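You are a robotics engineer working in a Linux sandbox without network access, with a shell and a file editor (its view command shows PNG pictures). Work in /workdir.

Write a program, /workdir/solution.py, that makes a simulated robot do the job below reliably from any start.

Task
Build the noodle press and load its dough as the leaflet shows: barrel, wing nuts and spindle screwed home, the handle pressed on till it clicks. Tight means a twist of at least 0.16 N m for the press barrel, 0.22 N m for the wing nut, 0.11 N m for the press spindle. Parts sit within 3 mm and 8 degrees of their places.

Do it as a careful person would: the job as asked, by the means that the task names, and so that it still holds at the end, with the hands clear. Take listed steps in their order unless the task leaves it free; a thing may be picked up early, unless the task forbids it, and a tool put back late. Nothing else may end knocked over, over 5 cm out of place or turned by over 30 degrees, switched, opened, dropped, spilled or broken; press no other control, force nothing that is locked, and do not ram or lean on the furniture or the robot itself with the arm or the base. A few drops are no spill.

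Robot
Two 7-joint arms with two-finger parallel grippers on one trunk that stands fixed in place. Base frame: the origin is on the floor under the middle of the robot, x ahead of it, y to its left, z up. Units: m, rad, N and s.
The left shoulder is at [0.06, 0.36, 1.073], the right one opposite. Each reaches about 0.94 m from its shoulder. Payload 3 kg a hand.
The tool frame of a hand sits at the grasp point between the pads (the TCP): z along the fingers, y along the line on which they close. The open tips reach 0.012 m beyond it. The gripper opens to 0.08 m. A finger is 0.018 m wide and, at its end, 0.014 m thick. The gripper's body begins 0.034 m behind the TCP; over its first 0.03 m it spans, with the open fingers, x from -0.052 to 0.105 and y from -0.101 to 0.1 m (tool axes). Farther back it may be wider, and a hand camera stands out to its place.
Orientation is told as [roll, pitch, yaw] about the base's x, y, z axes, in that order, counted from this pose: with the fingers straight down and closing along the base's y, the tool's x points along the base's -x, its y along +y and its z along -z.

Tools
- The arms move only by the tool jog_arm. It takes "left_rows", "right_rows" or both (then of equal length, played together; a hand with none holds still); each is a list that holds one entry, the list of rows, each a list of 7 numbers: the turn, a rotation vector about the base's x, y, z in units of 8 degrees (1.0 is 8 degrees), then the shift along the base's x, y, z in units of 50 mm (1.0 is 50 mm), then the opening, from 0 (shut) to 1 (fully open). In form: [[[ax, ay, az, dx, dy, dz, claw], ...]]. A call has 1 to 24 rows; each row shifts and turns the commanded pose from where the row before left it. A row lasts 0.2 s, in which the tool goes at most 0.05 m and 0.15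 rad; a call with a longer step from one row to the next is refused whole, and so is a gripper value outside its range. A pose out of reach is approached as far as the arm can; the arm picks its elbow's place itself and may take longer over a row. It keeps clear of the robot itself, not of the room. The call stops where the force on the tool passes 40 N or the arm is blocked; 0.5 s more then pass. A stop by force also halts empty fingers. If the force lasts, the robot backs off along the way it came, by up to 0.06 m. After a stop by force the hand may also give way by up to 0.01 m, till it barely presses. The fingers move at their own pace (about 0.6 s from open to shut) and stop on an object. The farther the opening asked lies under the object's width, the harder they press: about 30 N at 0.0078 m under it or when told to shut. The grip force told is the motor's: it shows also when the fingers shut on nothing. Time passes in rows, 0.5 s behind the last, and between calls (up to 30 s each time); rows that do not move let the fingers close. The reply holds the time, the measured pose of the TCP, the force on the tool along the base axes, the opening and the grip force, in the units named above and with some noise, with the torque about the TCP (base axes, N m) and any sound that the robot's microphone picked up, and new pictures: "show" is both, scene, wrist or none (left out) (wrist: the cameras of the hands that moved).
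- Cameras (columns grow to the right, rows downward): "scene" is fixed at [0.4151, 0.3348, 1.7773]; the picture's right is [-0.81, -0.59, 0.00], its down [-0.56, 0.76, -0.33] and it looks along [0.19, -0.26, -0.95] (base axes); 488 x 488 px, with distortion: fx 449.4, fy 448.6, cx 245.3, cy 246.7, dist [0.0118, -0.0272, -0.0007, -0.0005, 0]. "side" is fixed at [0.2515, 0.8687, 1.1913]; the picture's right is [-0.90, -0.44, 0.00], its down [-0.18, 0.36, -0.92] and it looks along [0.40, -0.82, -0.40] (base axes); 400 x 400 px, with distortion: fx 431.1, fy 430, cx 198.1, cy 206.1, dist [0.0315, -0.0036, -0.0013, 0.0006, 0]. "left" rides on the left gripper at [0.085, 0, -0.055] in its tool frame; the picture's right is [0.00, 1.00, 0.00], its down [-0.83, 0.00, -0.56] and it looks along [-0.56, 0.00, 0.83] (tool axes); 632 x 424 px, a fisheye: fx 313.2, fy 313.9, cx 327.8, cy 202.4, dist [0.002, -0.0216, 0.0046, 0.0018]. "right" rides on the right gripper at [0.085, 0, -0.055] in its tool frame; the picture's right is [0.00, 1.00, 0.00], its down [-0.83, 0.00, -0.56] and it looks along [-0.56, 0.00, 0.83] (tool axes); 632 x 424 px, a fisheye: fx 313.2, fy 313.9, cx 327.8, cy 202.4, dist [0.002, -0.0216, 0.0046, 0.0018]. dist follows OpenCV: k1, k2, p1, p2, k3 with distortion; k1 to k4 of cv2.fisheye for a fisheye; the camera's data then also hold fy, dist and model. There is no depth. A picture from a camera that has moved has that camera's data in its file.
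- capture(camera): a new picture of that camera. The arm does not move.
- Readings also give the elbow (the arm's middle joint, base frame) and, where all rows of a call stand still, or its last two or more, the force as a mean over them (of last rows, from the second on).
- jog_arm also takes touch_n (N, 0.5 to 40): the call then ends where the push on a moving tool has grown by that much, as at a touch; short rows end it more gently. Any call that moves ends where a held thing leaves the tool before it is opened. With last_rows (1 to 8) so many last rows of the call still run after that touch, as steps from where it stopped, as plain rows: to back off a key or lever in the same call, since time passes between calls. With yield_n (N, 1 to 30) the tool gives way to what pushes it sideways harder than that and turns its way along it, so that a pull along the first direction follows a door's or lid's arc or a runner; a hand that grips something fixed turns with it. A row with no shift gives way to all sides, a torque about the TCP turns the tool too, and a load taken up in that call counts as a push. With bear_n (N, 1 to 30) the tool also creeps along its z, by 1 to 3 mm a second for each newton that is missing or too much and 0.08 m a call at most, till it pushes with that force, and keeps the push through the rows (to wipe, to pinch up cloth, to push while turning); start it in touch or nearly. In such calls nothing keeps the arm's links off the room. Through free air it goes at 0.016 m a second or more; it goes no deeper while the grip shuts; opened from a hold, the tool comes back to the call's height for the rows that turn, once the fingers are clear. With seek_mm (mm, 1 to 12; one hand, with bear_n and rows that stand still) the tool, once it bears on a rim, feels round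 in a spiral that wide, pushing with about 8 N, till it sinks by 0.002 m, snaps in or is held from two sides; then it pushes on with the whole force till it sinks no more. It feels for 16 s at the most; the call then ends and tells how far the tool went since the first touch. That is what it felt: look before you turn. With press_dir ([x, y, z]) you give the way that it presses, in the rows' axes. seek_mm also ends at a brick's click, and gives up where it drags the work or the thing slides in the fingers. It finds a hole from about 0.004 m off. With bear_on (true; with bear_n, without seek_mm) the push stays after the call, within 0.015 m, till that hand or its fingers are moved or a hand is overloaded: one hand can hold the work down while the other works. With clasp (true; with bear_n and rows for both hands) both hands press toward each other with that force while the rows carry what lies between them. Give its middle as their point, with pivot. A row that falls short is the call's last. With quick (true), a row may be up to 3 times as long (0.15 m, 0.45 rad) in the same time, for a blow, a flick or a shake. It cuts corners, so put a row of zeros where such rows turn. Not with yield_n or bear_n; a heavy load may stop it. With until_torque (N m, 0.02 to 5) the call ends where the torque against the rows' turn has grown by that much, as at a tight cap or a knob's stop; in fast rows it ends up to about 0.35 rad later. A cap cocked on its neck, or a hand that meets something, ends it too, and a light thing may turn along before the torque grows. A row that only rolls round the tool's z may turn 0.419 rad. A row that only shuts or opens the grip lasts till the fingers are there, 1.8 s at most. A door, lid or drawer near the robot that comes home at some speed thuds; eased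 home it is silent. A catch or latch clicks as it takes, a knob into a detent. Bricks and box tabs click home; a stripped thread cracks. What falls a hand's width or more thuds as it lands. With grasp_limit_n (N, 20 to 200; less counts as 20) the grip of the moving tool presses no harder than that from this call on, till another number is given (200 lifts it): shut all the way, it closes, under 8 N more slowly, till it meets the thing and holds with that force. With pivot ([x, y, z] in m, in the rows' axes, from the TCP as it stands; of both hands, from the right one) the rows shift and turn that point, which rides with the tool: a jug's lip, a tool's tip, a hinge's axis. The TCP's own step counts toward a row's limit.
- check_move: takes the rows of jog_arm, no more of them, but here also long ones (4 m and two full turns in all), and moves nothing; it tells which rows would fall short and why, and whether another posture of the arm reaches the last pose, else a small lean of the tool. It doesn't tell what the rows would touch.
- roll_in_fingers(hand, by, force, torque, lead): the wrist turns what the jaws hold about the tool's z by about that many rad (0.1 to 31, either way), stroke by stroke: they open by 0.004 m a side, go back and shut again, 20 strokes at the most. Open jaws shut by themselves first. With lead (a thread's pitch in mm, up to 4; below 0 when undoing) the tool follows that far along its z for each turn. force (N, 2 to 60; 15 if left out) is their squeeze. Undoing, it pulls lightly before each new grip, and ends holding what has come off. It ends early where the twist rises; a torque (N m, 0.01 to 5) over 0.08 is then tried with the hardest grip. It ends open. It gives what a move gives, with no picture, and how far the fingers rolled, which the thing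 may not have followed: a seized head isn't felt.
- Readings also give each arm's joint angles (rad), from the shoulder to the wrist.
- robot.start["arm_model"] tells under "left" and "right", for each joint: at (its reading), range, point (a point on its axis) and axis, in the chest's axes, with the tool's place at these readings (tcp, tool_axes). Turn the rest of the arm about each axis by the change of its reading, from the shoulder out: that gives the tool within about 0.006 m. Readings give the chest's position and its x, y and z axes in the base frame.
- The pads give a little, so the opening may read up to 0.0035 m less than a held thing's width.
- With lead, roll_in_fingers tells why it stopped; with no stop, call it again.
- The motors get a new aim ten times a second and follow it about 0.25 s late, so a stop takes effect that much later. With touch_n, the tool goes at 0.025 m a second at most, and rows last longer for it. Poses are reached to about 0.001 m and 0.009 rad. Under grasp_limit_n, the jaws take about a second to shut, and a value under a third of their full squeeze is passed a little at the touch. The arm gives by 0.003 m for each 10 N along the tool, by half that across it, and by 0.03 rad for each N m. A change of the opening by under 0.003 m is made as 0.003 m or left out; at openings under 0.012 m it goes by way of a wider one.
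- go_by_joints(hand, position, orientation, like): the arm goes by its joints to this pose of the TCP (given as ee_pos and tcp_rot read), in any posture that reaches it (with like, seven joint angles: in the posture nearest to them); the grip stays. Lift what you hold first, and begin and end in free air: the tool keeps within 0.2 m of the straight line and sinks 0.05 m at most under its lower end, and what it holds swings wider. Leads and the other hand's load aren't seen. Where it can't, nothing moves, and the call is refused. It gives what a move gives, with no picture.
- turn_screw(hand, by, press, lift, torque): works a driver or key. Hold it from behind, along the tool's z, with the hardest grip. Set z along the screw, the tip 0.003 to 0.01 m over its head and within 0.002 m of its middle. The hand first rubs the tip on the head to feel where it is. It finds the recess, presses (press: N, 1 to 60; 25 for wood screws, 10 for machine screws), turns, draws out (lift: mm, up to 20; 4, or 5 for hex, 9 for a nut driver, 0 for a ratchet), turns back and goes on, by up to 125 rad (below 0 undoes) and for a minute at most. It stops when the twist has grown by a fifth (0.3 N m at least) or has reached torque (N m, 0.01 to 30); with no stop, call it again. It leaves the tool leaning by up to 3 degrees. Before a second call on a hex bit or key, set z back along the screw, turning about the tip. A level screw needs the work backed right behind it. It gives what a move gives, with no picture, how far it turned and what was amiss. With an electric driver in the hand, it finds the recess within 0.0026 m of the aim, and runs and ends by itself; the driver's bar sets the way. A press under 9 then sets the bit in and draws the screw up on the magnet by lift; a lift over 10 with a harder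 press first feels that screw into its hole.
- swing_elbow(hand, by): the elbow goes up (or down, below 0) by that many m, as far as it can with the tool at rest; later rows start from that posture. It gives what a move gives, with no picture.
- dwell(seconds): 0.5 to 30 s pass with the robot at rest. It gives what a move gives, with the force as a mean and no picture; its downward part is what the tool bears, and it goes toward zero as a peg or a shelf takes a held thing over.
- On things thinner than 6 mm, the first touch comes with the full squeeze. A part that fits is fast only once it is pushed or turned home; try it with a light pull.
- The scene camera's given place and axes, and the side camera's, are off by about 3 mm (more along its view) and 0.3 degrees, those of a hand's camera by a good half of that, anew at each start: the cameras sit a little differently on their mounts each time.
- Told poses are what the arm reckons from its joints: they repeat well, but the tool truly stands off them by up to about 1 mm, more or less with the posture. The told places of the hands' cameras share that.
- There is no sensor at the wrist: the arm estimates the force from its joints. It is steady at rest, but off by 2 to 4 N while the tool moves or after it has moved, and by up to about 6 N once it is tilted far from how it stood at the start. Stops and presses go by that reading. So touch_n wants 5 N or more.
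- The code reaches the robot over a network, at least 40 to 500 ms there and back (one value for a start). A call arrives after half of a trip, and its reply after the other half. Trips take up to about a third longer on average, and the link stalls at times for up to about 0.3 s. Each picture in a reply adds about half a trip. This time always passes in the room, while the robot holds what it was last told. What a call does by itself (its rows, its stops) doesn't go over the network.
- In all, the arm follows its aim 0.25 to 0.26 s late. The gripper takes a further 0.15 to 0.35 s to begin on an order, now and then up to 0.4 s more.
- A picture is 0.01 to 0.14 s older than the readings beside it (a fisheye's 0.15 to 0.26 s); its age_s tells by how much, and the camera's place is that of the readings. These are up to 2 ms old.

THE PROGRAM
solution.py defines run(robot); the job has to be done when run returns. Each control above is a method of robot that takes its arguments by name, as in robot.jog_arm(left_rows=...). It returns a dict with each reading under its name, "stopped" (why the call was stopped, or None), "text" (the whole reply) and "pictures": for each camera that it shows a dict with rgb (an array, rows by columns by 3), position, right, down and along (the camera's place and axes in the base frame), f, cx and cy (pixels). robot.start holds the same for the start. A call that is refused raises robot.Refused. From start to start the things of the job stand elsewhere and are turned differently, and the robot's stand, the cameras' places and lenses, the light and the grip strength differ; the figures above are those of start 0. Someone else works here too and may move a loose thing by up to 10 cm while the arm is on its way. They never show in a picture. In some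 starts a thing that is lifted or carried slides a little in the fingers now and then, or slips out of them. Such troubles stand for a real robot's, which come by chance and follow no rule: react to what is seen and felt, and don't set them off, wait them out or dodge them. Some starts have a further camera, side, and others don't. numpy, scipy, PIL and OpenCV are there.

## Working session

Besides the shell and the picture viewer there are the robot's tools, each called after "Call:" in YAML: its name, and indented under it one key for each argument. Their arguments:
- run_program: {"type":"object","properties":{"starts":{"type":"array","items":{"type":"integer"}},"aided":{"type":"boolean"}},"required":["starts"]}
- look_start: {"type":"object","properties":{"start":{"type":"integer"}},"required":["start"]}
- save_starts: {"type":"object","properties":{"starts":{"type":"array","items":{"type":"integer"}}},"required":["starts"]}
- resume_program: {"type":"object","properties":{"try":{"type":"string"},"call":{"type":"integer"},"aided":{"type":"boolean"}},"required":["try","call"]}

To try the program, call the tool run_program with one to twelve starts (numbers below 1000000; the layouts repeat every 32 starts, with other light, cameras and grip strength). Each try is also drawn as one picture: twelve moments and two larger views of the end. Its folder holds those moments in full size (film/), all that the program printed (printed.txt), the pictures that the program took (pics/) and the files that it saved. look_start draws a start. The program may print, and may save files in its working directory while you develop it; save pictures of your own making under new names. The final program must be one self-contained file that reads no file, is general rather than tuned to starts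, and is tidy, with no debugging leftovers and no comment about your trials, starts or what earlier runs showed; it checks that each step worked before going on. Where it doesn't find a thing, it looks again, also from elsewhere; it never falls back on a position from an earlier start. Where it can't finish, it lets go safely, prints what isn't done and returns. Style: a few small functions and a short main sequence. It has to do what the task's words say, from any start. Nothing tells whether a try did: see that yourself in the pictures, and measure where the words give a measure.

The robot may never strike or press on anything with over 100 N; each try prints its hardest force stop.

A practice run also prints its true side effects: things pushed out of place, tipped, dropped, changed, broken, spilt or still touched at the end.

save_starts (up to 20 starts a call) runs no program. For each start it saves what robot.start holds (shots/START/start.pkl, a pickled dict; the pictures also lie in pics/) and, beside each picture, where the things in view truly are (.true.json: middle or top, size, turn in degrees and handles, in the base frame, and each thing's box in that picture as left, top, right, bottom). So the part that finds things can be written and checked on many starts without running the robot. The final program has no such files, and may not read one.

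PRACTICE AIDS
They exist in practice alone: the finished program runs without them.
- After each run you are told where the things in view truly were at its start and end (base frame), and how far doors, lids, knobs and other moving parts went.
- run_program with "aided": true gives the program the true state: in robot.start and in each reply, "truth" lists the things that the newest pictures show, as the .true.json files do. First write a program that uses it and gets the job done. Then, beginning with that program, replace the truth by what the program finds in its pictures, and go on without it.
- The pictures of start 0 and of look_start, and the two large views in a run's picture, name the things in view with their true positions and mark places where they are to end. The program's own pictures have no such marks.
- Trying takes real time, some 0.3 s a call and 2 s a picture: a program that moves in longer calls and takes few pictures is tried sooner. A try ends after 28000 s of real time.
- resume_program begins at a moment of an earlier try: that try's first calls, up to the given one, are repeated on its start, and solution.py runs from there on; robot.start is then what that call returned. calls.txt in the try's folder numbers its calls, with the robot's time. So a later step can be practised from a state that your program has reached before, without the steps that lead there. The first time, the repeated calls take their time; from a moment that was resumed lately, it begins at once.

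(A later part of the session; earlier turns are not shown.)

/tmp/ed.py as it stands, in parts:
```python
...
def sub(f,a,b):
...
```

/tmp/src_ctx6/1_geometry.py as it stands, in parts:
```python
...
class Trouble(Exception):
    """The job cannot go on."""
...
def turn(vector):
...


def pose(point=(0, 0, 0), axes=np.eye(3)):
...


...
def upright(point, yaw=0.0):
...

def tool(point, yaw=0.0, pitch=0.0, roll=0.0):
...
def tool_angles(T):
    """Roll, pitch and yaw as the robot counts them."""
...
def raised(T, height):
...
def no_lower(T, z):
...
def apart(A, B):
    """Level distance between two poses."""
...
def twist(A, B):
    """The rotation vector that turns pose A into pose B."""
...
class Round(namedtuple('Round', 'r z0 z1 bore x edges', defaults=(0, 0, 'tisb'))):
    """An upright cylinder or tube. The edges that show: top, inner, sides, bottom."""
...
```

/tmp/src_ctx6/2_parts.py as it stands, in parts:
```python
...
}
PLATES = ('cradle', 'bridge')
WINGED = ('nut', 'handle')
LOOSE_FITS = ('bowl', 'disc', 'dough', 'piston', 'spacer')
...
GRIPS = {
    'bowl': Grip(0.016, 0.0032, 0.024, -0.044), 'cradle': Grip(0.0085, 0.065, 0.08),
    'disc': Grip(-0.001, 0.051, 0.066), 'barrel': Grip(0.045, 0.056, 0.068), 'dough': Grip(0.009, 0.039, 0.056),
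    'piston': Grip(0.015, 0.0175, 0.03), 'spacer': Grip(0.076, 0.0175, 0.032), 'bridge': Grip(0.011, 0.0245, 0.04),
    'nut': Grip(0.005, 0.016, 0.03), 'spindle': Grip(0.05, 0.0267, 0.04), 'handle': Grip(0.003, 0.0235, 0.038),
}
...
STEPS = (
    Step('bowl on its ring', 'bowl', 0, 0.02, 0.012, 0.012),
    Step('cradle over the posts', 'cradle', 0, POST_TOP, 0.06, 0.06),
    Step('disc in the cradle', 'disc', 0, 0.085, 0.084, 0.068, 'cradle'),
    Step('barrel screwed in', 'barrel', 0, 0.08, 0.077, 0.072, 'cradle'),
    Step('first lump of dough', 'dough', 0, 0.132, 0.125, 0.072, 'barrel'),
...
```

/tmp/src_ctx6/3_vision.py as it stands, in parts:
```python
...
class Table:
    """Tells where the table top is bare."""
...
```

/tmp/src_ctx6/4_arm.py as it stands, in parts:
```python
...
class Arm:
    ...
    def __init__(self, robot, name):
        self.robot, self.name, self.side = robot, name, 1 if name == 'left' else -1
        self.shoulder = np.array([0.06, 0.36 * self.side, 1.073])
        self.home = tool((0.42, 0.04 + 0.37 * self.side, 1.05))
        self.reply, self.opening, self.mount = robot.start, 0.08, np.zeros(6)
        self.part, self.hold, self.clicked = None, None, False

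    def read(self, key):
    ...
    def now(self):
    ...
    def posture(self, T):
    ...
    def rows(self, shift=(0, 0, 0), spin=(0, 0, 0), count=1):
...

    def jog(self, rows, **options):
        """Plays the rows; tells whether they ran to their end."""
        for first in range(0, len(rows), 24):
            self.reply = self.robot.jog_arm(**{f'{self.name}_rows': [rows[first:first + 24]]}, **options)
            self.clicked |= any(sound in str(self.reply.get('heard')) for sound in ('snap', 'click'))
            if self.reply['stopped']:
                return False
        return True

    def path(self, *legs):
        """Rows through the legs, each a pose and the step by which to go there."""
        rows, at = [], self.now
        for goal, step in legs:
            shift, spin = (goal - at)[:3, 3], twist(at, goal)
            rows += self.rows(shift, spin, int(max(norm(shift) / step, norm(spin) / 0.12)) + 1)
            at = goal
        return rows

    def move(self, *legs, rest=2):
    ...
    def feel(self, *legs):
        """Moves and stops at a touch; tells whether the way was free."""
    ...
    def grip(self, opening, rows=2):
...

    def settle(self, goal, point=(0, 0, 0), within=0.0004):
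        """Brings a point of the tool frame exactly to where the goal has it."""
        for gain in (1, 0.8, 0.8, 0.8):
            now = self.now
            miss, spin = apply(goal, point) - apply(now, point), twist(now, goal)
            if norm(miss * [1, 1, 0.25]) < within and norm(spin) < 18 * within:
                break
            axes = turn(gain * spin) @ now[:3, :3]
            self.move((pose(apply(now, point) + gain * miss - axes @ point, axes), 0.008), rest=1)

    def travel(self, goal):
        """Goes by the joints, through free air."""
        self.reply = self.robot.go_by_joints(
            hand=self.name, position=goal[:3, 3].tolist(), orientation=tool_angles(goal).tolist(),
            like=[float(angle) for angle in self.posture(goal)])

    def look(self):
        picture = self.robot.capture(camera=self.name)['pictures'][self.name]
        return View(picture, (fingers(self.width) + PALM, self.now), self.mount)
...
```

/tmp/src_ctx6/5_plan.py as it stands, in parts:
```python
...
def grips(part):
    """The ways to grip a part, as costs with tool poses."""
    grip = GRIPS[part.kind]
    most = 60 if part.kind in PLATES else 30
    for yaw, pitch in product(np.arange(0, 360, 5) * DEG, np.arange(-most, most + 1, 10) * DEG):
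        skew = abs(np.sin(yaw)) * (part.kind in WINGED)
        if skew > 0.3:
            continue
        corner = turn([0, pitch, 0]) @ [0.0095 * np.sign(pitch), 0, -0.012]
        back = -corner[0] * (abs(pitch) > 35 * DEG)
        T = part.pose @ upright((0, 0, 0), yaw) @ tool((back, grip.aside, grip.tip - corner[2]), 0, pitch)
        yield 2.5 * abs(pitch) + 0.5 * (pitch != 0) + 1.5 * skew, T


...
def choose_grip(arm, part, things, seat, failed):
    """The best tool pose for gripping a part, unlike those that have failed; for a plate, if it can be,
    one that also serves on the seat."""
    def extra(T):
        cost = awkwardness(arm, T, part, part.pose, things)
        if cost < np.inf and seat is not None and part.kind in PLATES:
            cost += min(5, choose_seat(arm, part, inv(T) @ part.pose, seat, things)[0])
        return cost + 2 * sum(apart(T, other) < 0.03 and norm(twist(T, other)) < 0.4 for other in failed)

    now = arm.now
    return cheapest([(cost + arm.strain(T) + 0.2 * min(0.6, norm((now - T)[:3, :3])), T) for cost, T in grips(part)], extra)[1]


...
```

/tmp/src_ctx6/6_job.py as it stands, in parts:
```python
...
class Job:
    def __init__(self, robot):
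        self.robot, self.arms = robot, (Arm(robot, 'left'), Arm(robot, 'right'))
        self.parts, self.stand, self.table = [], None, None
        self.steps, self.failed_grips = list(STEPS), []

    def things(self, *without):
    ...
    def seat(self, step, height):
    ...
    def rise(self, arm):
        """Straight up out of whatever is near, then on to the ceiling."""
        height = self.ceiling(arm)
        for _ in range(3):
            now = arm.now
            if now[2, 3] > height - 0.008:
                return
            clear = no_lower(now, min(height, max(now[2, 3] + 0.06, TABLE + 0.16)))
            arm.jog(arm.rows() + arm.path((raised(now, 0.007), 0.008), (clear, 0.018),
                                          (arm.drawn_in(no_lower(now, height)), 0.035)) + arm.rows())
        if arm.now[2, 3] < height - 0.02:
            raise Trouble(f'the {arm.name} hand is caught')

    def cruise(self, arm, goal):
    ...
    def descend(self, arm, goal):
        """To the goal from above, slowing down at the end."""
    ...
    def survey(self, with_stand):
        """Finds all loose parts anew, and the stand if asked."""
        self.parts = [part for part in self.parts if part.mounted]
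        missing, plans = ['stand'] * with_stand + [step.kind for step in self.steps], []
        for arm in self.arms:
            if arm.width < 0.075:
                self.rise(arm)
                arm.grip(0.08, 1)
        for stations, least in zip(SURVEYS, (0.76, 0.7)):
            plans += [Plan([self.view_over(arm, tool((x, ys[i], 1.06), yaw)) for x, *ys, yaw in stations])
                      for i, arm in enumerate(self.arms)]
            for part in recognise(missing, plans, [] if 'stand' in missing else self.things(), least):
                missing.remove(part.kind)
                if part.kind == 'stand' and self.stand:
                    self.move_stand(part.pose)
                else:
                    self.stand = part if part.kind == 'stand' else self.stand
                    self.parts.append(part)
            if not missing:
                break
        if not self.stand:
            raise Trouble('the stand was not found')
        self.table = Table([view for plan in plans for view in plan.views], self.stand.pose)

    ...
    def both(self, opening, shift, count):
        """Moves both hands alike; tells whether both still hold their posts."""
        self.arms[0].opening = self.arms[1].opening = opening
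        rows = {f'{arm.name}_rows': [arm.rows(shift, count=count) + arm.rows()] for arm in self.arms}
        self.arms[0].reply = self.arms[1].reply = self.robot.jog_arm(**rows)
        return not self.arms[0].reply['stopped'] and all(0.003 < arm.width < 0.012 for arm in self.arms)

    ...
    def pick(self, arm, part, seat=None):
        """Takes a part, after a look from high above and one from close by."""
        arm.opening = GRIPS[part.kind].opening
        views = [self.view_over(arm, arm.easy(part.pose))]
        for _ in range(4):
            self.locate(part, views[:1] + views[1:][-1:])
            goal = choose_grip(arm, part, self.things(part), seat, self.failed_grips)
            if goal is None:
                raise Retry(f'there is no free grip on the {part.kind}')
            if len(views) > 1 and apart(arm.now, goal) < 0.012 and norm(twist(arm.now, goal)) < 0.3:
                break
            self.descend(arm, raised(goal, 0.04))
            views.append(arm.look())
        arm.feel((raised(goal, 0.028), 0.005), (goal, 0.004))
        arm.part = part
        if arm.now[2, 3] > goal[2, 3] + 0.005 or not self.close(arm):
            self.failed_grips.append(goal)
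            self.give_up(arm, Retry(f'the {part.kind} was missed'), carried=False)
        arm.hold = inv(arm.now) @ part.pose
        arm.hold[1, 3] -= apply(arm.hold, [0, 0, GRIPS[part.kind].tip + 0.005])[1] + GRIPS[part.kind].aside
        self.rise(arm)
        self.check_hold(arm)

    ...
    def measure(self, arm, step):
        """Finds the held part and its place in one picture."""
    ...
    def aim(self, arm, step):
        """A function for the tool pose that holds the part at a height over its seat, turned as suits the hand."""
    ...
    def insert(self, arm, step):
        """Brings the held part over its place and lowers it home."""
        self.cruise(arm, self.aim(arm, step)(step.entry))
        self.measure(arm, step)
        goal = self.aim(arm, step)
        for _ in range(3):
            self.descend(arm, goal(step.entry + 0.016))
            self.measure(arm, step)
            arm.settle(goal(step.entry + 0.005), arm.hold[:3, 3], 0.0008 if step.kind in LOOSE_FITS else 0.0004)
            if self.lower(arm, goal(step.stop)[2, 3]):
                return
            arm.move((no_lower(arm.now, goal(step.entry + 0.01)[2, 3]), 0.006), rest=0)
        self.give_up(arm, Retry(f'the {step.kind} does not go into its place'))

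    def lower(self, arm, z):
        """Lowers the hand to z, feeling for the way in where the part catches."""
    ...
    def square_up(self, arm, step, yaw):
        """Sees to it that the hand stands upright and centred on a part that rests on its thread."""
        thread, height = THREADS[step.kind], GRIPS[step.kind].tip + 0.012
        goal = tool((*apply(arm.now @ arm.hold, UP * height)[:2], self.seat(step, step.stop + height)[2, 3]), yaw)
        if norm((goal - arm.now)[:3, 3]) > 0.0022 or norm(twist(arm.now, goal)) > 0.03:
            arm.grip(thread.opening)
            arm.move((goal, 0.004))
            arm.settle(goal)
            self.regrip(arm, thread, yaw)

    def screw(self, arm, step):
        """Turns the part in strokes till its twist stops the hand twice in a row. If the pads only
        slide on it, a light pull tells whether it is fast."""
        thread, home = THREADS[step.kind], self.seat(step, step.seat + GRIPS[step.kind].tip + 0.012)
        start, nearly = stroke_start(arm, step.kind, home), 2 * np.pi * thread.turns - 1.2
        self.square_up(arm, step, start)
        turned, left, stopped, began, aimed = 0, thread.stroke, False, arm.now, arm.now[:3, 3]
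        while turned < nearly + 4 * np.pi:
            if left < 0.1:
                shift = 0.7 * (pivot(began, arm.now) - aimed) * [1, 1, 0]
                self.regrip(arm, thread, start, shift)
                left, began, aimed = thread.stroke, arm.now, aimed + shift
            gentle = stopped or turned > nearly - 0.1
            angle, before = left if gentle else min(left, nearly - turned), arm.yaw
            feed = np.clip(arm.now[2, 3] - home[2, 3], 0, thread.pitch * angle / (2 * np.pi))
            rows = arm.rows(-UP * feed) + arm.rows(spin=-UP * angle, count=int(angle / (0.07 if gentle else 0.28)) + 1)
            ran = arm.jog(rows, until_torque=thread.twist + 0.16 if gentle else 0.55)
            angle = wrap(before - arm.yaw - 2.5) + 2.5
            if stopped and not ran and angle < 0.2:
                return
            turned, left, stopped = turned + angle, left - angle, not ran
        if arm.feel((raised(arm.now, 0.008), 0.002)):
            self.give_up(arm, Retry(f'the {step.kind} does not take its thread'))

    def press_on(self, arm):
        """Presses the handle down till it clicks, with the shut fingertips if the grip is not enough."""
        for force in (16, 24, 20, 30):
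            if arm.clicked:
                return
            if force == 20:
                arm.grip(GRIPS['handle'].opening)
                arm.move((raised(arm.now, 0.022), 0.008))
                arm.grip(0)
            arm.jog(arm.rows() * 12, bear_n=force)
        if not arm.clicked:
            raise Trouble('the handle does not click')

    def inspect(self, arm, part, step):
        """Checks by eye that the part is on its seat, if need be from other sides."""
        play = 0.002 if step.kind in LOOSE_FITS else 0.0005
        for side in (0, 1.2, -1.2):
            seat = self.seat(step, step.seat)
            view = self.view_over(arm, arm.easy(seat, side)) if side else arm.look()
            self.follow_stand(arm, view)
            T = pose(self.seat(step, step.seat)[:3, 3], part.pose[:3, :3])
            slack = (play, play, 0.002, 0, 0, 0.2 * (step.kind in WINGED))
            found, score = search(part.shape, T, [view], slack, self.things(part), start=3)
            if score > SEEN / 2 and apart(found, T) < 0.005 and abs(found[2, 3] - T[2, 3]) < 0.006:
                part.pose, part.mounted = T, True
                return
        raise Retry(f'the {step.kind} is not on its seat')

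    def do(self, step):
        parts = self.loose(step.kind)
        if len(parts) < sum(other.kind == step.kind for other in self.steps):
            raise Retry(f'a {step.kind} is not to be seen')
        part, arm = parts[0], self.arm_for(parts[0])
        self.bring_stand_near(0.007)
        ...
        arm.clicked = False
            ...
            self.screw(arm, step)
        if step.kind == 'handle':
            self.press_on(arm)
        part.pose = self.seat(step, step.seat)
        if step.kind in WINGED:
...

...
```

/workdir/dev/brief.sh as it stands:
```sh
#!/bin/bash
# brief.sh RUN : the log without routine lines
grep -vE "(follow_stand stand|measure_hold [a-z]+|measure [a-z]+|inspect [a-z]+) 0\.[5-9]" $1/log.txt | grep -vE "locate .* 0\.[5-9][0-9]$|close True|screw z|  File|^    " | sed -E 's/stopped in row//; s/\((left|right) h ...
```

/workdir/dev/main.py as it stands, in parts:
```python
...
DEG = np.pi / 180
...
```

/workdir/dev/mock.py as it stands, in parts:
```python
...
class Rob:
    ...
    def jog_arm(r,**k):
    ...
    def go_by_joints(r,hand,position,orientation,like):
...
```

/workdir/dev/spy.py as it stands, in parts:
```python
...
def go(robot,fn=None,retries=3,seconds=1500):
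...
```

```bash
cd /workdir; cat > /tmp/e1.py <<'E'
import sys; sys.path.insert(0,'/tmp')
from ed import sub
# commanded pose
sub('4_arm.py',"""        self.part, self.hold, self.clicked = None, None, False
""","""        self.aimed, self.part, self.hold, self.clicked = self.now, None, None, False
""")
sub('4_arm.py','''    def jog(self, rows, **options):
        """Plays the rows; tells whether they ran to their end."""
        for first in range(0, len(rows), 24):
            self.reply = self.robot.jog_arm(**{f'{self.name}_rows': [rows[first:first + 24]]}, **options)
            self.clicked |= any(sound in str(self.reply.get('heard')) for sound in ('snap', 'click'))
            if self.reply['stopped']:
                return False
        return True
''','''    def note(self, reply, rows=()):
        """Takes the reply to some rows. The hand scatters about the commanded pose, so further moves
        start from that one, mended by a share of what was read."""
        self.reply, T = reply, self.aimed
        self.clicked |= any(sound in str(reply.get('heard')) for sound in ('snap', 'click'))
        for row in np.array(rows):
            T = pose(T[:3, 3] + 0.05 * row[3:6], turn(8 * DEG * row[:3]) @ T[:3, :3])
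        miss, spin = (self.now - T)[:3, 3], twist(T, self.now)
        share = 1 if reply['stopped'] or norm(miss) > 0.0016 or norm(spin) > 0.02 else 0.25
        self.aimed = pose(T[:3, 3] + share * miss, turn(share * spin) @ T[:3, :3])

    def jog(self, rows, **options):
        """Plays the rows; tells whether they ran to their end."""
        for first in range(0, len(rows), 24):
            some = rows[first:first + 24]
            self.note(self.robot.jog_arm(**{f'{self.name}_rows': [some]}, **options), some)
            if self.reply['stopped']:
                return False
        return True
''')
sub('4_arm.py',"rows, at = [], self.now\n","rows, at = [], self.aimed\n")
s=open('/workdir/src/4_arm.py').read(); a=s.index('    def settle('); b=s.index('    def travel(')
open('/workdir/src/4_arm.py','w').write(s[:a]+s[b:])
sub('4_arm.py','''        self.reply = self.robot.go_by_joints(
            hand=self.name, position=goal[:3, 3].tolist(), orientation=tool_angles(goal).tolist(),
            like=[float(angle) for angle in self.posture(goal)])
''','''        reply = self.robot.go_by_joints(
            hand=self.name, position=goal[:3, 3].tolist(), orientation=tool_angles(goal).tolist(),
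            like=[float(angle) for angle in self.posture(goal)])
        self.aimed = goal
        self.note(reply)
''')
sub('6_job.py','''        rows = {f'{arm.name}_rows': [arm.rows(shift, count=count) + arm.rows()] for arm in self.arms}
        self.arms[0].reply = self.arms[1].reply = self.robot.jog_arm(**rows)
        return not self.arms[0].reply['stopped'] and all(''','''        rows = self.arms[0].rows(shift, count=count) + self.arms[0].rows()
        reply = self.robot.jog_arm(left_rows=[rows], right_rows=[rows])
        for arm in self.arms:
            arm.note(reply, rows)
        return not reply['stopped'] and all(''')
sub('6_job.py','''            now = arm.now
            if now[2, 3] > height - 0.008:''','''            now = arm.aimed
            if now[2, 3] > height - 0.008:''')
sub('6_job.py','''        self.measure(arm, step)
        goal = self.aim(arm, step)
        for _ in range(3):
            self.descend(arm, goal(step.entry + 0.016))
            self.measure(arm, step)
            arm.settle(goal(step.entry + 0.005), arm.hold[:3, 3], 0.0008 if step.kind in LOOSE_FITS else 0.0004)
            if self.lower(arm, goal(step.stop)[2, 3]):
                return
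            arm.move((no_lower(arm.now, goal(step.entry + 0.01)[2, 3]), 0.006), rest=0)
''','''        for _ in range(3):
            self.measure(arm, step)
            goal = self.aim(arm, step)
            self.descend(arm, goal(step.entry + 0.016))
            self.measure(arm, step)
            arm.move((goal(step.entry + 0.005), 0.008), rest=1)
            if self.lower(arm, goal(step.stop)[2, 3]):
                return
            arm.move((no_lower(arm.aimed, goal(step.entry + 0.025)[2, 3]), 0.006))
''')
sub('6_job.py','''            now = arm.now
            way = now[2, 3] - z + 0.002''','''            now = arm.aimed
            way = now[2, 3] - z + 0.002''')
sub('6_job.py','''            arm.move((goal, 0.004))
            arm.settle(goal)
''','''            arm.move((goal, 0.004))
            arm.move((goal, 0.004), rest=0)
''')
sub('6_job.py',"if arm.feel((raised(arm.now, 0.008), 0.002)):","if arm.feel((raised(arm.aimed, 0.008), 0.002)):")
s=open('/workdir/src/6_job.py').read(); a=s.index('    def press_on('); b=s.index('    def inspect(')
open('/workdir/src/6_job.py','w').write(s[:a]+'''    def press_on(self, arm, step):
        """Lets go of the handle and presses on its hub with the shut fingertips till it clicks."""
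        hub = tool(self.seat(step, step.stop + arm.part.shape[0].z1 + 0.012)[:3, 3], arm.yaw)
        arm.opening = GRIPS[step.kind].opening
        arm.jog(arm.rows() + arm.path((raised(arm.aimed, 0.026), 0.008), (raised(hub, 0.01), 0.012)))
        arm.grip(0, 1)
        arm.feel((hub, 0.002))
        for force in (16, 23, 30):
            if not arm.clicked:
                arm.jog(arm.rows() * 12, bear_n=force)
        if not arm.clicked:
            arm.move((raised(hub, 0.002), 0.004))
            arm.jog(arm.path((raised(hub, -0.016), 0.0008)), touch_n=37)
        arm.move((raised(hub, 0.008), 0.004), rest=0)
        if not arm.clicked:
            raise Trouble('the handle does not click')

'''+s[b:])
sub('6_job.py','''        if step.kind == 'handle':
            self.press_on(arm)
''','''        if step.kind == 'handle' and not arm.clicked:
            self.press_on(arm, step)
''')
# rests and grips
sub('2_parts.py',"""PLATES = ('cradle', 'bridge')
""","""RESTS = {'spindle': (Round(0.016, 0, 0.025),), 'spacer': (Round(0.004, 0, 0.025),)}
PLATES = ('cradle', 'bridge')
""")
sub('6_job.py',"self.steps, self.failed_grips = list(STEPS), []","self.steps, self.rests, self.failed_grips = list(STEPS), [], []")
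sub('6_job.py',"""        self.table = Table([""","""        self.rests = self.rests or [(RESTS[part.kind], part.pose) for part in self.parts if part.kind in RESTS]
        self.table = Table([""")
sub('6_job.py',"choose_grip(arm, part, self.things(part), seat, self.failed_grips)","choose_grip(arm, part, self.things(part) + self.rests, seat, self.failed_grips)")
sub('5_plan.py','''    """The ways to grip a part, as costs with tool poses."""''','''    """The ways to grip a part, as costs with tool poses. The handle can be taken by its bars, too."""''')
sub('5_plan.py','''        T = part.pose @ upright((0, 0, 0), yaw) @ tool((back, grip.aside, grip.tip - corner[2]), 0, pitch)
        yield 2.5 * abs(pitch) + 0.5 * (pitch != 0) + 1.5 * skew, T
''','''        for x in (0, -0.038, 0.038) if part.kind == 'handle' and skew < 0.01 else (0,):
            T = part.pose @ upright((x, 0, 0), yaw) @ tool((back, grip.aside, grip.tip - corner[2]), 0, pitch)
            yield 2.5 * abs(pitch) + 0.5 * (pitch != 0) + 1.5 * skew + 1.2 * (x != 0), T
''')
sub('5_plan.py',"return cost + 2 * sum(apart(T, other) < 0.03 and norm(twist(T, other)) < 0.4 for other in failed)",
 "return cost + 2 * sum((T[:3, 1] @ other[:3, 1]) ** 4 for other in failed if apart(T, other) < 0.025)")
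E
python3 /tmp/e1.py && python3 dev/build.py && for s in 0 2 9 23; do V=1 G=1 python3 dev/mock.py $s & done; wait
```

```text
bowl 32+0.7 | cradle 37+2.2 | disc 28+1.0 | barrel 72+0.6 | dough 32+1.4 | dough 29+1.2 | piston 28+1.4 | spacer 33+1.4 | spacer 33+1.0 | bridge b17 f1000 lean20 rel20; REL bridge b22 lean20; bridge 35+0.4 | nut 113+0.2 | nut 110+0.2 | spindle 100+0.5 | handle 40+0.1 | The press is built and loaded.
9 372 calls 838 s [-0.12 -0.02]
bowl 32+0.8 | cradle 38+4.0 | disc 28+0.9 | barrel 72+0.5 | dough 32+1.1 | dough 29+0.8 | piston 28+0.8 | spacer 33+0.8 | spacer 33+1.0 | bridge 32+0.5 | nut 113+0.5 | nut 110+0.3 | spindle 100+0.6 | handle 40+0.1 | The press is built and loaded.
23 350 calls 780 s [0. 0.]
bowl 32+0.5 | cradle 37+2.1 | disc 31+1.0 | barrel 72+0.3 | dough 32+0.7 | dough 29+0.8 | piston 28+1.2 | spacer 33+1.6 | spacer 33+0.9 | bridge b23 f1000 lean31 rel60; REL bridge b1000 lean30; Looking again: the bridge needs another grip.
bridge 29+0.8 | nut 113+0.2 | nut 110+0.2 | spindle 100+0.3 | handle 40+0.1 | The press is built and loaded.
2 402 calls 894 s [-0.05 -0.01]
bowl 32+0.6 | cradle 35+6.1 | disc 28+1.5 | barrel 72+0.6 | dough 32+1.5 | dough 29+1.7 | piston 28+1.0 | spacer 33+1.1 | spacer 33+1.4 | bridge 32+1.2 | nut 113+0.2 | nut 110+0.2 | spindle 100+0.3 | handle 40+0.1 | The press is built and loaded.
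0 370 calls 829 s [-0.07 -0.03]
```

```bash
cd /workdir; ls runs/034_start119 | head -20; sed -n '20,26p' runs/034_start119/calls.txt | cut -c1-400; cat runs/034_start119/printed.txt | head; cat > solution.py <<'E'
import sys,os; sys.path.insert(0,'/workdir/dev')
import spy, main as M
if os.getcwd().endswith('start30'):
    g=M.grips
    M.grips=lambda part:[(c+5*(part.kind=='handle' and M.apart(T,part.pose)<.02),T) for c,T in g(part)]
def run(robot): spy.go(robot,retries=5,seconds=1400)
E
```

```text
calls.pkl
calls.txt
film
film.png
fits.pkl
log.txt
pics
printed.txt
solution.py
20 54.5 s go_by_joints
21 54.6 s capture
22 57.0 s go_by_joints
23 57.1 s capture
24 59.3 s go_by_joints
25 59.4 s capture
26 62.8 s go_by_joints
Looking again: the handle is not where it was seen.
Looking again: the handle was missed.
Looking again: the handle was missed.
Looking again: the handle was missed.
persist(job.do, step)
    ~~~~~~~~~~~^^^^^^^^^^^^^^
  File "/workdir/dev/main.py", line 1282, in persist
    return action(*arguments)
  File "/workdir/dev/spy.py", line 53, in w
    if RETRIES[0]>LIMIT[0]: raise Abort('retries')
```

Call:
run_program:
  starts: [119,2,21,30]

```text
start 119: the program ran to its end; ended at 905 s after 390 calls; force stops 0; side effects: none; picture: runs/035_start119/film.png
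truly, at the start (base frame, m): press stand middle [0.58, 0.08, 0.832], turned -106.0 degrees; noodle bowl middle [0.535, 0.432, 0.762], turned -85.0 degrees; barrel cradle middle [0.393, 0.054, 0.749], turned 50.0 degrees; noodle disc middle [0.447, 0.261, 0.755], turned -85.0 degrees; press piston middle [0.4, -0.285, 0.758], turned -90.0 degrees; press bridge middle [0.626, 0.375, 0.762], turned 96.0 degrees; dough lump middle [0.4, -0.117, 0.756], turned -90.0 degrees; spacer tube middle [0.595, -0.11, 0.789], turned -90.0 degrees; dough lump middle [0.4, -0.192, 0.756], turned -90.0 degrees; spacer tube middle [0.595, -0.165, 0.789], turned -90.0 degrees; press barrel middle [0.541, 0.297, 0.774], turned -85.0 degrees; wing nut middle [0.49, -0.115, 0.754], turned -90.0 degrees; wing nut middle [0.49, -0.28, 0.754], turned -90.0 degrees; press spindle middle [0.515, -0.205, 0.782], turned -90.0 degrees; press handle middle [0.595, -0.255, 0.753], turned -90.0 degrees; blue tray middle [0.524, 0.356, 0.746], turned -85.0 degrees
truly, at the end (base frame, m): press stand middle [0.58, 0.081, 0.832], turned -106.0 degrees; noodle bowl middle [0.579, 0.081, 0.77], turned -151.0 degrees; barrel cradle middle [0.58, 0.08, 0.809], turned 75.0 degrees; noodle disc middle [0.58, 0.081, 0.81], turned -132.0 degrees; press piston middle [0.58, 0.081, 0.874], turned -76.0 degrees; press bridge middle [0.58, 0.081, 0.907], turned 74.0 degrees; dough lump middle [0.581, 0.082, 0.824], turned -96.0 degrees; spacer tube middle [0.564, 0.024, 0.853], turned -73.0 degrees; dough lump middle [0.582, 0.082, 0.848], turned -92.0 degrees; spacer tube middle [0.597, 0.139, 0.853], turned -58.0 degrees; press barrel middle [0.58, 0.08, 0.842], turned -168.0 degrees; wing nut middle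 [0.563, 0.023, 0.918], turned -41.0 degrees; wing nut middle [0.597, 0.138, 0.918], turned -50.0 degrees; press spindle middle [0.58, 0.081, 0.928], turned 81.0 degrees; press handle middle [0.58, 0.081, 0.961], turned -106.0 degrees; blue tray middle [0.524, 0.356, 0.746], turned -85.0 degrees
Looking again: the bridge slipped.
The press is built and loaded.

start 2: the program ran to its end; ended at 1190 s after 462 calls; force stops 0; side effects: none; picture: runs/035_start2/film.png
truly, at the start (base frame, m): press stand middle [0.778, -0.028, 0.832], turned -82.0 degrees; noodle bowl middle [0.781, 0.308, 0.762], turned -84.0 degrees; barrel cradle middle [0.645, 0.281, 0.762], turned 146.0 degrees; noodle disc middle [0.695, 0.135, 0.755], turned -84.0 degrees; press piston middle [0.65, -0.385, 0.758], turned -90.0 degrees; press bridge middle [0.925, 0.333, 0.755], turned 101.0 degrees; dough lump middle [0.65, -0.217, 0.756], turned -90.0 degrees; spacer tube middle [0.845, -0.21, 0.789], turned -90.0 degrees; dough lump middle [0.65, -0.292, 0.756], turned -90.0 degrees; spacer tube middle [0.845, -0.265, 0.789], turned -90.0 degrees; press barrel middle [0.788, 0.173, 0.774], turned -84.0 degrees; wing nut middle [0.74, -0.215, 0.754], turned -90.0 degrees; wing nut middle [0.74, -0.38, 0.754], turned -90.0 degrees; press spindle middle [0.765, -0.305, 0.782], turned -90.0 degrees; press handle middle [0.845, -0.355, 0.753], turned -90.0 degrees; red tray middle [0.745, -0.3, 0.755], turned -90.0 degrees
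truly, at the end (base frame, m): press stand middle [0.731, -0.04, 0.832], turned -81.0 degrees; noodle bowl middle [0.731, -0.041, 0.77], turned -135.0 degrees; barrel cradle middle [0.731, -0.041, 0.809], turned 99.0 degrees; noodle disc middle [0.731, -0.04, 0.81], turned 174.0 degrees; press piston middle [0.731, -0.042, 0.874], turned -36.0 degrees; press bridge middle [0.731, -0.041, 0.907], turned 99.0 degrees; dough lump middle [0.729, -0.04, 0.848], turned -52.0 degrees; spacer tube middle [0.74, -0.099, 0.853], turned -78.0 degrees; dough lump middle [0.731, -0.041, 0.824], turned -56.0 degrees; spacer tube middle [0.721, 0.02, 0.853], turned -68.0 degrees; press barrel middle [0.731, -0.041, 0.842], turned -135.0 degrees; wing nut middle [0.74, -0.1, 0.918], turned -48.0 degrees; wing nut middle [0.722, 0.019, 0.918], turned 102.0 degrees; press spindle middle [0.731, -0.041, 0.928], turned 87.0 degrees; press handle middle [0.731, -0.041, 0.961], turned -82.0 degrees; red tray middle [0.745, -0.3, 0.755], turned -90.0 degrees
Looking again: the disc slipped.
Looking again: the bridge needs another grip.
The press is built and loaded.

start 21: the program ran to its end; ended at 938 s after 375 calls; force stops 0; side effects: none; picture: runs/035_start21/film.png
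truly, at the start (base frame, m): press stand middle [0.526, 0.055, 0.832], turned -80.0 degrees; noodle bowl middle [0.544, 0.407, 0.762], turned -102.0 degrees; barrel cradle middle [0.412, 0.389, 0.762], turned -124.0 degrees; noodle disc middle [0.41, 0.268, 0.755], turned -102.0 degrees; press piston middle [0.4, -0.285, 0.758], turned -90.0 degrees; press bridge middle [0.459, 0.196, 0.755], turned -12.0 degrees; dough lump middle [0.4, -0.117, 0.756], turned -90.0 degrees; spacer tube middle [0.595, -0.11, 0.789], turned -90.0 degrees; dough lump middle [0.4, -0.192, 0.756], turned -90.0 degrees; spacer tube middle [0.595, -0.165, 0.789], turned -90.0 degrees; press barrel middle [0.511, 0.276, 0.774], turned -102.0 degrees; wing nut middle [0.49, -0.115, 0.754], turned -90.0 degrees; wing nut middle [0.49, -0.28, 0.754], turned -90.0 degrees; press spindle middle [0.515, -0.205, 0.782], turned -90.0 degrees; press handle middle [0.595, -0.255, 0.753], turned -90.0 degrees; red tray middle [0.495, -0.2, 0.755], turned -90.0 degrees
truly, at the end (base frame, m): press stand middle [0.526, 0.054, 0.832], turned -81.0 degrees; noodle bowl middle [0.526, 0.054, 0.77], turned 156.0 degrees; barrel cradle middle [0.526, 0.053, 0.809], turned -81.0 degrees; noodle disc middle [0.526, 0.053, 0.81], turned 167.0 degrees; press piston middle [0.526, 0.052, 0.874], turned -51.0 degrees; press bridge middle [0.526, 0.054, 0.907], turned 100.0 degrees; dough lump middle [0.528, 0.053, 0.848], turned -70.0 degrees; spacer tube middle [0.537, -0.006, 0.853], turned -110.0 degrees; dough lump middle [0.527, 0.052, 0.824], turned -66.0 degrees; spacer tube middle [0.517, 0.113, 0.853], turned -53.0 degrees; press barrel middle [0.526, 0.053, 0.842], turned -124.0 degrees;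 wing nut middle [0.536, -0.005, 0.918], turned -33.0 degrees; wing nut middle [0.517, 0.113, 0.918], turned -63.0 degrees; press spindle middle [0.526, 0.054, 0.928], turned 84.0 degrees; press handle middle [0.526, 0.054, 0.961], turned -81.0 degrees; blue tray middle [0.511, 0.337, 0.746], turned -102.0 degrees
The press is built and loaded.

start 30: the program ran to its end; ended at 936 s after 389 calls; force stops 1, the hardest at 40 N; side effects: none; picture: runs/035_start30/film.png
truly, at the start (base frame, m): press stand middle [0.725, -0.011, 0.832], turned -95.0 degrees; noodle bowl middle [0.738, 0.321, 0.762], turned -89.0 degrees; barrel cradle middle [0.635, 0.283, 0.762], turned -89.0 degrees; noodle disc middle [0.639, 0.155, 0.755], turned -89.0 degrees; press piston middle [0.594, -0.373, 0.758], turned -97.0 degrees; press bridge middle [0.917, 0.325, 0.749], turned -120.0 degrees; dough lump middle [0.614, -0.206, 0.756], turned -97.0 degrees; spacer tube middle [0.809, -0.223, 0.789], turned -97.0 degrees; dough lump middle [0.605, -0.28, 0.756], turned -97.0 degrees; spacer tube middle [0.802, -0.277, 0.789], turned -97.0 degrees; press barrel middle [0.735, 0.186, 0.774], turned -89.0 degrees; wing nut middle [0.704, -0.215, 0.754], turned -97.0 degrees; wing nut middle [0.684, -0.379, 0.754], turned -97.0 degrees; press spindle middle [0.718, -0.307, 0.782], turned -97.0 degrees; press handle middle [0.791, -0.367, 0.753], turned -97.0 degrees; blue tray middle [0.721, 0.245, 0.746], turned -89.0 degrees
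truly, at the end (base frame, m): press stand middle [0.713, -0.028, 0.832], turned -97.0 degrees; noodle bowl middle [0.714, -0.027, 0.77], turned -152.0 degrees; barrel cradle middle [0.713, -0.028, 0.809], turned -97.0 degrees; noodle disc middle [0.712, -0.029, 0.81], turned -126.0 degrees; press piston middle [0.713, -0.029, 0.874], turned -60.0 degrees; press bridge middle [0.713, -0.028, 0.907], turned -97.0 degrees; dough lump middle [0.713, -0.026, 0.848], turned -74.0 degrees; spacer tube middle [0.705, -0.087, 0.853], turned -76.0 degrees; dough lump middle [0.713, -0.028, 0.824], turned -74.0 degrees; spacer tube middle [0.721, 0.031, 0.853], turned -76.0 degrees; press barrel middle [0.713, -0.028, 0.842], turned -159.0 degrees; wing nut middle [0.706, -0.087, 0.918], turned -48.0 degrees; wing nut middle [0.721, 0.032, 0.918], turned 110.0 degrees; press spindle middle [0.713, -0.028, 0.928], turned 75.0 degrees; press handle middle [0.713, -0.028, 0.961], turned -97.0 degrees; red tray middle [0.698, -0.3, 0.755], turned -97.0 degrees
The press is built and loaded.
```

```bash
cd /workdir; for s in 119 2 21 30; do echo == $s; dev/brief.sh runs/035_start$s 150 | grep -vE "screw (left|right)|lower True|^#[0-9]+ [0-9]+s do |measure_hold [a-z]+ 0\.4|follow_stand stand 0\.4|locate [a-z]+ .* 0\.4[0-9]$|calibrate|measure cradle 0\.[34]"; done
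```

```text
== 119
#17 19s survey brid[626,374,753] nut[490,-117,744] crad[392,53,739] barr[541,296,744] spac[596,-111,744] nut[489,-281,744] pist[400,-285,744] disc[446
#48 100s lower left [536.7,88.1,780.8] F [0.5,-0.9,1.6] Tz 0.01 w 0.003 g 30.0  8 : TOUCH 
#72 148s pick left [447.9,260.4,765.7] F [1.3,-1.0,1.3] Tz 0.11 w 0.0655 g 0.1  11 : TOUCH 
#95 187s lower left [580.1,79.6,874.4] F [0.2,-1.1,-2.3] Tz -0.05 w 0.0565 g 30.0  5 : TOUCH 
#125 260s grip right [401.7,-116.6,765.2] F [0.0,0.5,0.0] Tz 0.19 w 0.0328 g 9.4  6 : the held thing left the tool 
#180 356s lower right [563.7,21.5,908.3] F [1.9,1.8,-0.2] Tz 0.1 w 0.017 g 29.9  9 : TOUCH 
#207 408s rise left [626.3,374.9,853.1] F [0.6,-2.3,-1.3] Tz -0.11 w 0.0 g 23.0  7 : the held thing left the tool 
#208 411s !! do the bridge slipped
#226 431s survey stan[580,80,740] nut[491,-115,744] brid[626,376,752] hand[595,-255,744] nut[490,-280,744] spin[516,-205,744]
#239 466s lower left [579.6,80.2,926.7] F [0.2,-1.0,2.5] Tz 0.05 w 0.0245 g 30.3  17 : TOUCH 
#256 494s lower right [563.9,22.4,932.8] F [0.6,0.4,1.5] Tz 0.21 w 0.015 g 29.8  8 : TOUCH 
#301 635s lower right [596.3,138.1,932.1] F [1.3,0.5,1.9] Tz 0.02 w 0.0152 g 30.3  8 : TOUCH 
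#348 780s lower right [579.8,80.4,961.5] F [0.5,0.0,1.1] Tz 0.03 w 0.0267 g 29.8  12 : TOUCH 
#380 887s measure spindle 0.00 d [-0.0,0.0,0.0][0.0,0.0,-0.0]
#384 893s lower right [579.3,83.8,979.5] F [2.1,0.9,-0.9] Tz -0.03 w 0.0235 g 30.0  5 : TOUCH 
#385 894s lower right [579.4,83.9,979.5] F [2.1,0.9,-0.8] Tz 0.0 w 0.0235 g 29.7  3 : TOUCH 
#386 898s lower right [580.5,81.8,966.8] F [1.6,0.8,1.3] Tz 0.2 w 0.0235 g 30.2 row 4 : it sank and bears again,or is held from two sides snap
#390 905s END
== 2
#16 21s survey stan[782,-29,740] nut[742,-216,744] doug[652,-293,744] spac[847,-212,744] doug[652,-218,744] disc[696,136,753] spac[846,-266,744] hand[
#16 21s carry_stand [731.6,-29.2,740.0][0.0,0.0,98.0]
#22 61s carry_stand stand 0.52 d [-0.5,1.9,0.0][0.0,0.0,0.4]
#54 127s carry_stand [730.0,-42.3,740.0][0.0,0.0,98.4]
#60 138s carry_stand stand 0.59 d [-0.8,0.1,0.0][0.0,0.0,-0.1]
#97 220s pick left [644.6,282.2,774.1] F [1.0,-1.2,0.3] Tz 0.11 w 0.08 g 0.1  11 : TOUCH 
#116 268s rise left [695.0,136.1,893.2] F [0.9,0.4,1.8] Tz 0.21 w 0.0 g 20.3  10 : the held thing left the tool thud
#117 271s !! do the disc slipped
#135 296s survey stan[731,-39,740] nut[740,-215,744] doug[650,-292,744] doug[650,-217,744] spac[846,-211,744] nut[740,-380,744] spin[765,-306,744] spa
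#211 490s grip right [651.4,-216.8,764.9] F [0.7,-0.3,2.6] Tz 0.2 w 0.0382 g 2.0  2 : the held thing left the tool 
#278 632s put_down bridge
#282 648s !! do the bridge needs another grip
#300 672s survey stan[730,-40,740] nut[740,-215,744] brid[774,457,739] nut[739,-380,744] spin[765,-305,744] hand[844,-355,744]
#330 749s lower right [738.8,-100.1,931.8] F [-2.1,-1.3,1.6] Tz 0.06 w 0.0151 g 37.5  8 : TOUCH 
#375 899s lower right [721.9,18.5,938.7] F [-1.7,0.7,0.5] Tz 0.15 w 0.0151 g 37.3  6 : TOUCH 
#376 901s lower right [722.0,18.6,932.5] F [-1.0,-0.4,2.8] Tz 0.16 w 0.0151 g 37.6  5 : TOUCH 
#419 1051s lower right [730.3,-41.4,961.5] F [0.0,-0.1,1.4] Tz 0.32 w 0.0267 g 37.3  12 : TOUCH 
#450 1165s measure spindle 0.00 d [0.0,0.0,0.0][0.0,0.0,-0.0]
#452 1167s measure spindle 0.42 d [-0.6,-0.2,0.0][0.0,0.0,-0.0]
#454 1172s lower right [731.7,-40.8,968.5] F [-1.4,-1.9,2.6] Tz 0.41 w 0.0233 g 37.2  10 : TOUCH 
#457 1178s press_on right [731.5,-41.9,984.2] F [-0.8,-0.4,2.0] Tz 0.34 w 0.0 g 27.1  5 : TOUCH 
#458 1181s press_on right [731.8,-42.0,982.7] F [-5.0,-2.1,15.5] Tz 0.37 w 0.0 g 26.8 None snap
#462 1190s END
== 21
#18 22s survey doug[399,-193,744] nut[489,-116,744] spac[594,-111,744] spac[594,-166,744] pist[399,-286,744] hand[594,-256,744] doug[401,-115,744] bar
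#97 207s lower left [525.7,54.9,873.9] F [0.5,0.1,-6.0] Tz 0.09 w 0.056 g 42.3  5 : TOUCH 
#127 281s grip right [400.7,-191.2,764.6] F [1.0,-1.7,1.1] Tz -0.08 w 0.0319 g 10.4  6 : the held thing left the tool 
#130 285s grip right [400.7,-191.1,764.8] F [1.0,-1.7,1.6] Tz -0.08 w 0.0353 g 2.1  3 : the held thing left the tool 
#146 314s grip right [400.8,-116.7,764.8] F [0.1,-0.5,2.0] Tz 0.02 w 0.0386 g 1.9  3 : the held thing left the tool 
#169 357s lower right [525.4,53.5,895.8] F [0.9,-1.4,-0.8] Tz -0.06 w 0.0174 g 42.2  8 : TOUCH 
#203 424s lower right [515.1,113.8,902.9] F [3.7,1.4,-0.6] Tz -0.1 w 0.0162 g 42.4  10 : TOUCH 
#242 508s lower right [536.1,-4.4,939.5] F [-0.5,-0.8,0.5] Tz -0.11 w 0.0148 g 41.9  6 : TOUCH 
#243 510s lower right [535.4,-4.5,932.4] F [0.4,-1.9,1.4] Tz -0.07 w 0.0148 g 42.4  5 : TOUCH 
#287 659s lower right [518.1,112.4,933.3] F [0.4,-0.9,2.0] Tz 0.18 w 0.0146 g 41.8  8 : TOUCH 
#331 804s lower right [526.1,53.1,973.6] F [-1.3,-1.2,-1.1] Tz -0.12 w 0.0266 g 42.3  7 : TOUCH 
#332 806s lower right [524.7,53.0,961.0] F [-2.9,-3.5,1.8] Tz -0.03 w 0.0266 g 41.5  8 : TOUCH 
#363 915s measure spindle 0.00 d [0.0,0.0,0.0][0.0,0.0,-0.0]
#367 922s lower right [525.6,54.6,967.4] F [0.1,-1.0,1.3] Tz 0.11 w 0.0232 g 42.1  11 : TOUCH 
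#371 931s press_on right [524.5,52.8,981.9] F [-4.9,-5.4,16.7] Tz -0.05 w 0.0 g 30.8 None snap
#375 938s END
== 30
#16 17s survey brid[920,325,735] doug[604,-284,744] doug[614,-210,744] crad[637,282,749] pist[593,-376,744] stan[723,-18,740] disc[638,155,753] bowl[7
#16 17s carry_stand [712.7,-27.8,740.0][0.0,0.0,84.4]
#22 56s carry_stand stand 0.40 d [4.4,-3.3,0.0][0.0,0.0,2.2]
#84 173s lower left [712.7,-24.8,922.1] F [2.2,0.3,-2.1] Tz 0.15 w 0.0658 g 33.5  16 : TOUCH 
#87 182s rise left [711.1,-24.2,819.7] F [1.3,0.5,2.0] Tz 0.13 w 0.0798 g 0.2 e tool passed its limit at 40 N (the readings are from after the stop) 
#94 194s pick left [638.5,154.2,764.6] F [0.4,-0.1,1.8] Tz 0.39 w 0.0658 g 0.0  11 : TOUCH 
#162 338s grip right [615.4,-206.5,764.9] F [-1.2,-0.6,0.8] Tz 0.0 w 0.0382 g 1.8  4 : the held thing left the tool 
#251 508s lower right [707.5,-85.4,939.8] F [-0.9,-0.1,-0.3] Tz -0.12 w 0.015 g 34.4  7 : TOUCH 
#252 510s lower right [707.9,-85.4,934.7] F [2.6,1.4,-2.3] Tz -0.06 w 0.015 g 34.3  5 : TOUCH 
#344 801s lower right [712.5,-29.3,961.7] F [-3.3,0.6,0.2] Tz -0.01 w 0.0265 g 33.5  12 : TOUCH 
#376 910s measure spindle 0.14 d [0.6,0.4,0.0][0.0,0.0,-0.0]
#378 912s measure spindle 0.32 d [0.1,-0.6,0.0][0.0,0.0,-0.0]
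#384 926s press_on right [714.4,-29.1,982.6] F [-1.4,-0.5,15.4] Tz 0.07 w 0.0 g 24.5 None 
#385 929s press_on right [714.0,-29.1,981.7] F [-3.6,-1.8,24.1] Tz 0.06 w 0.0 g 24.4 None snap
#389 936s END
```

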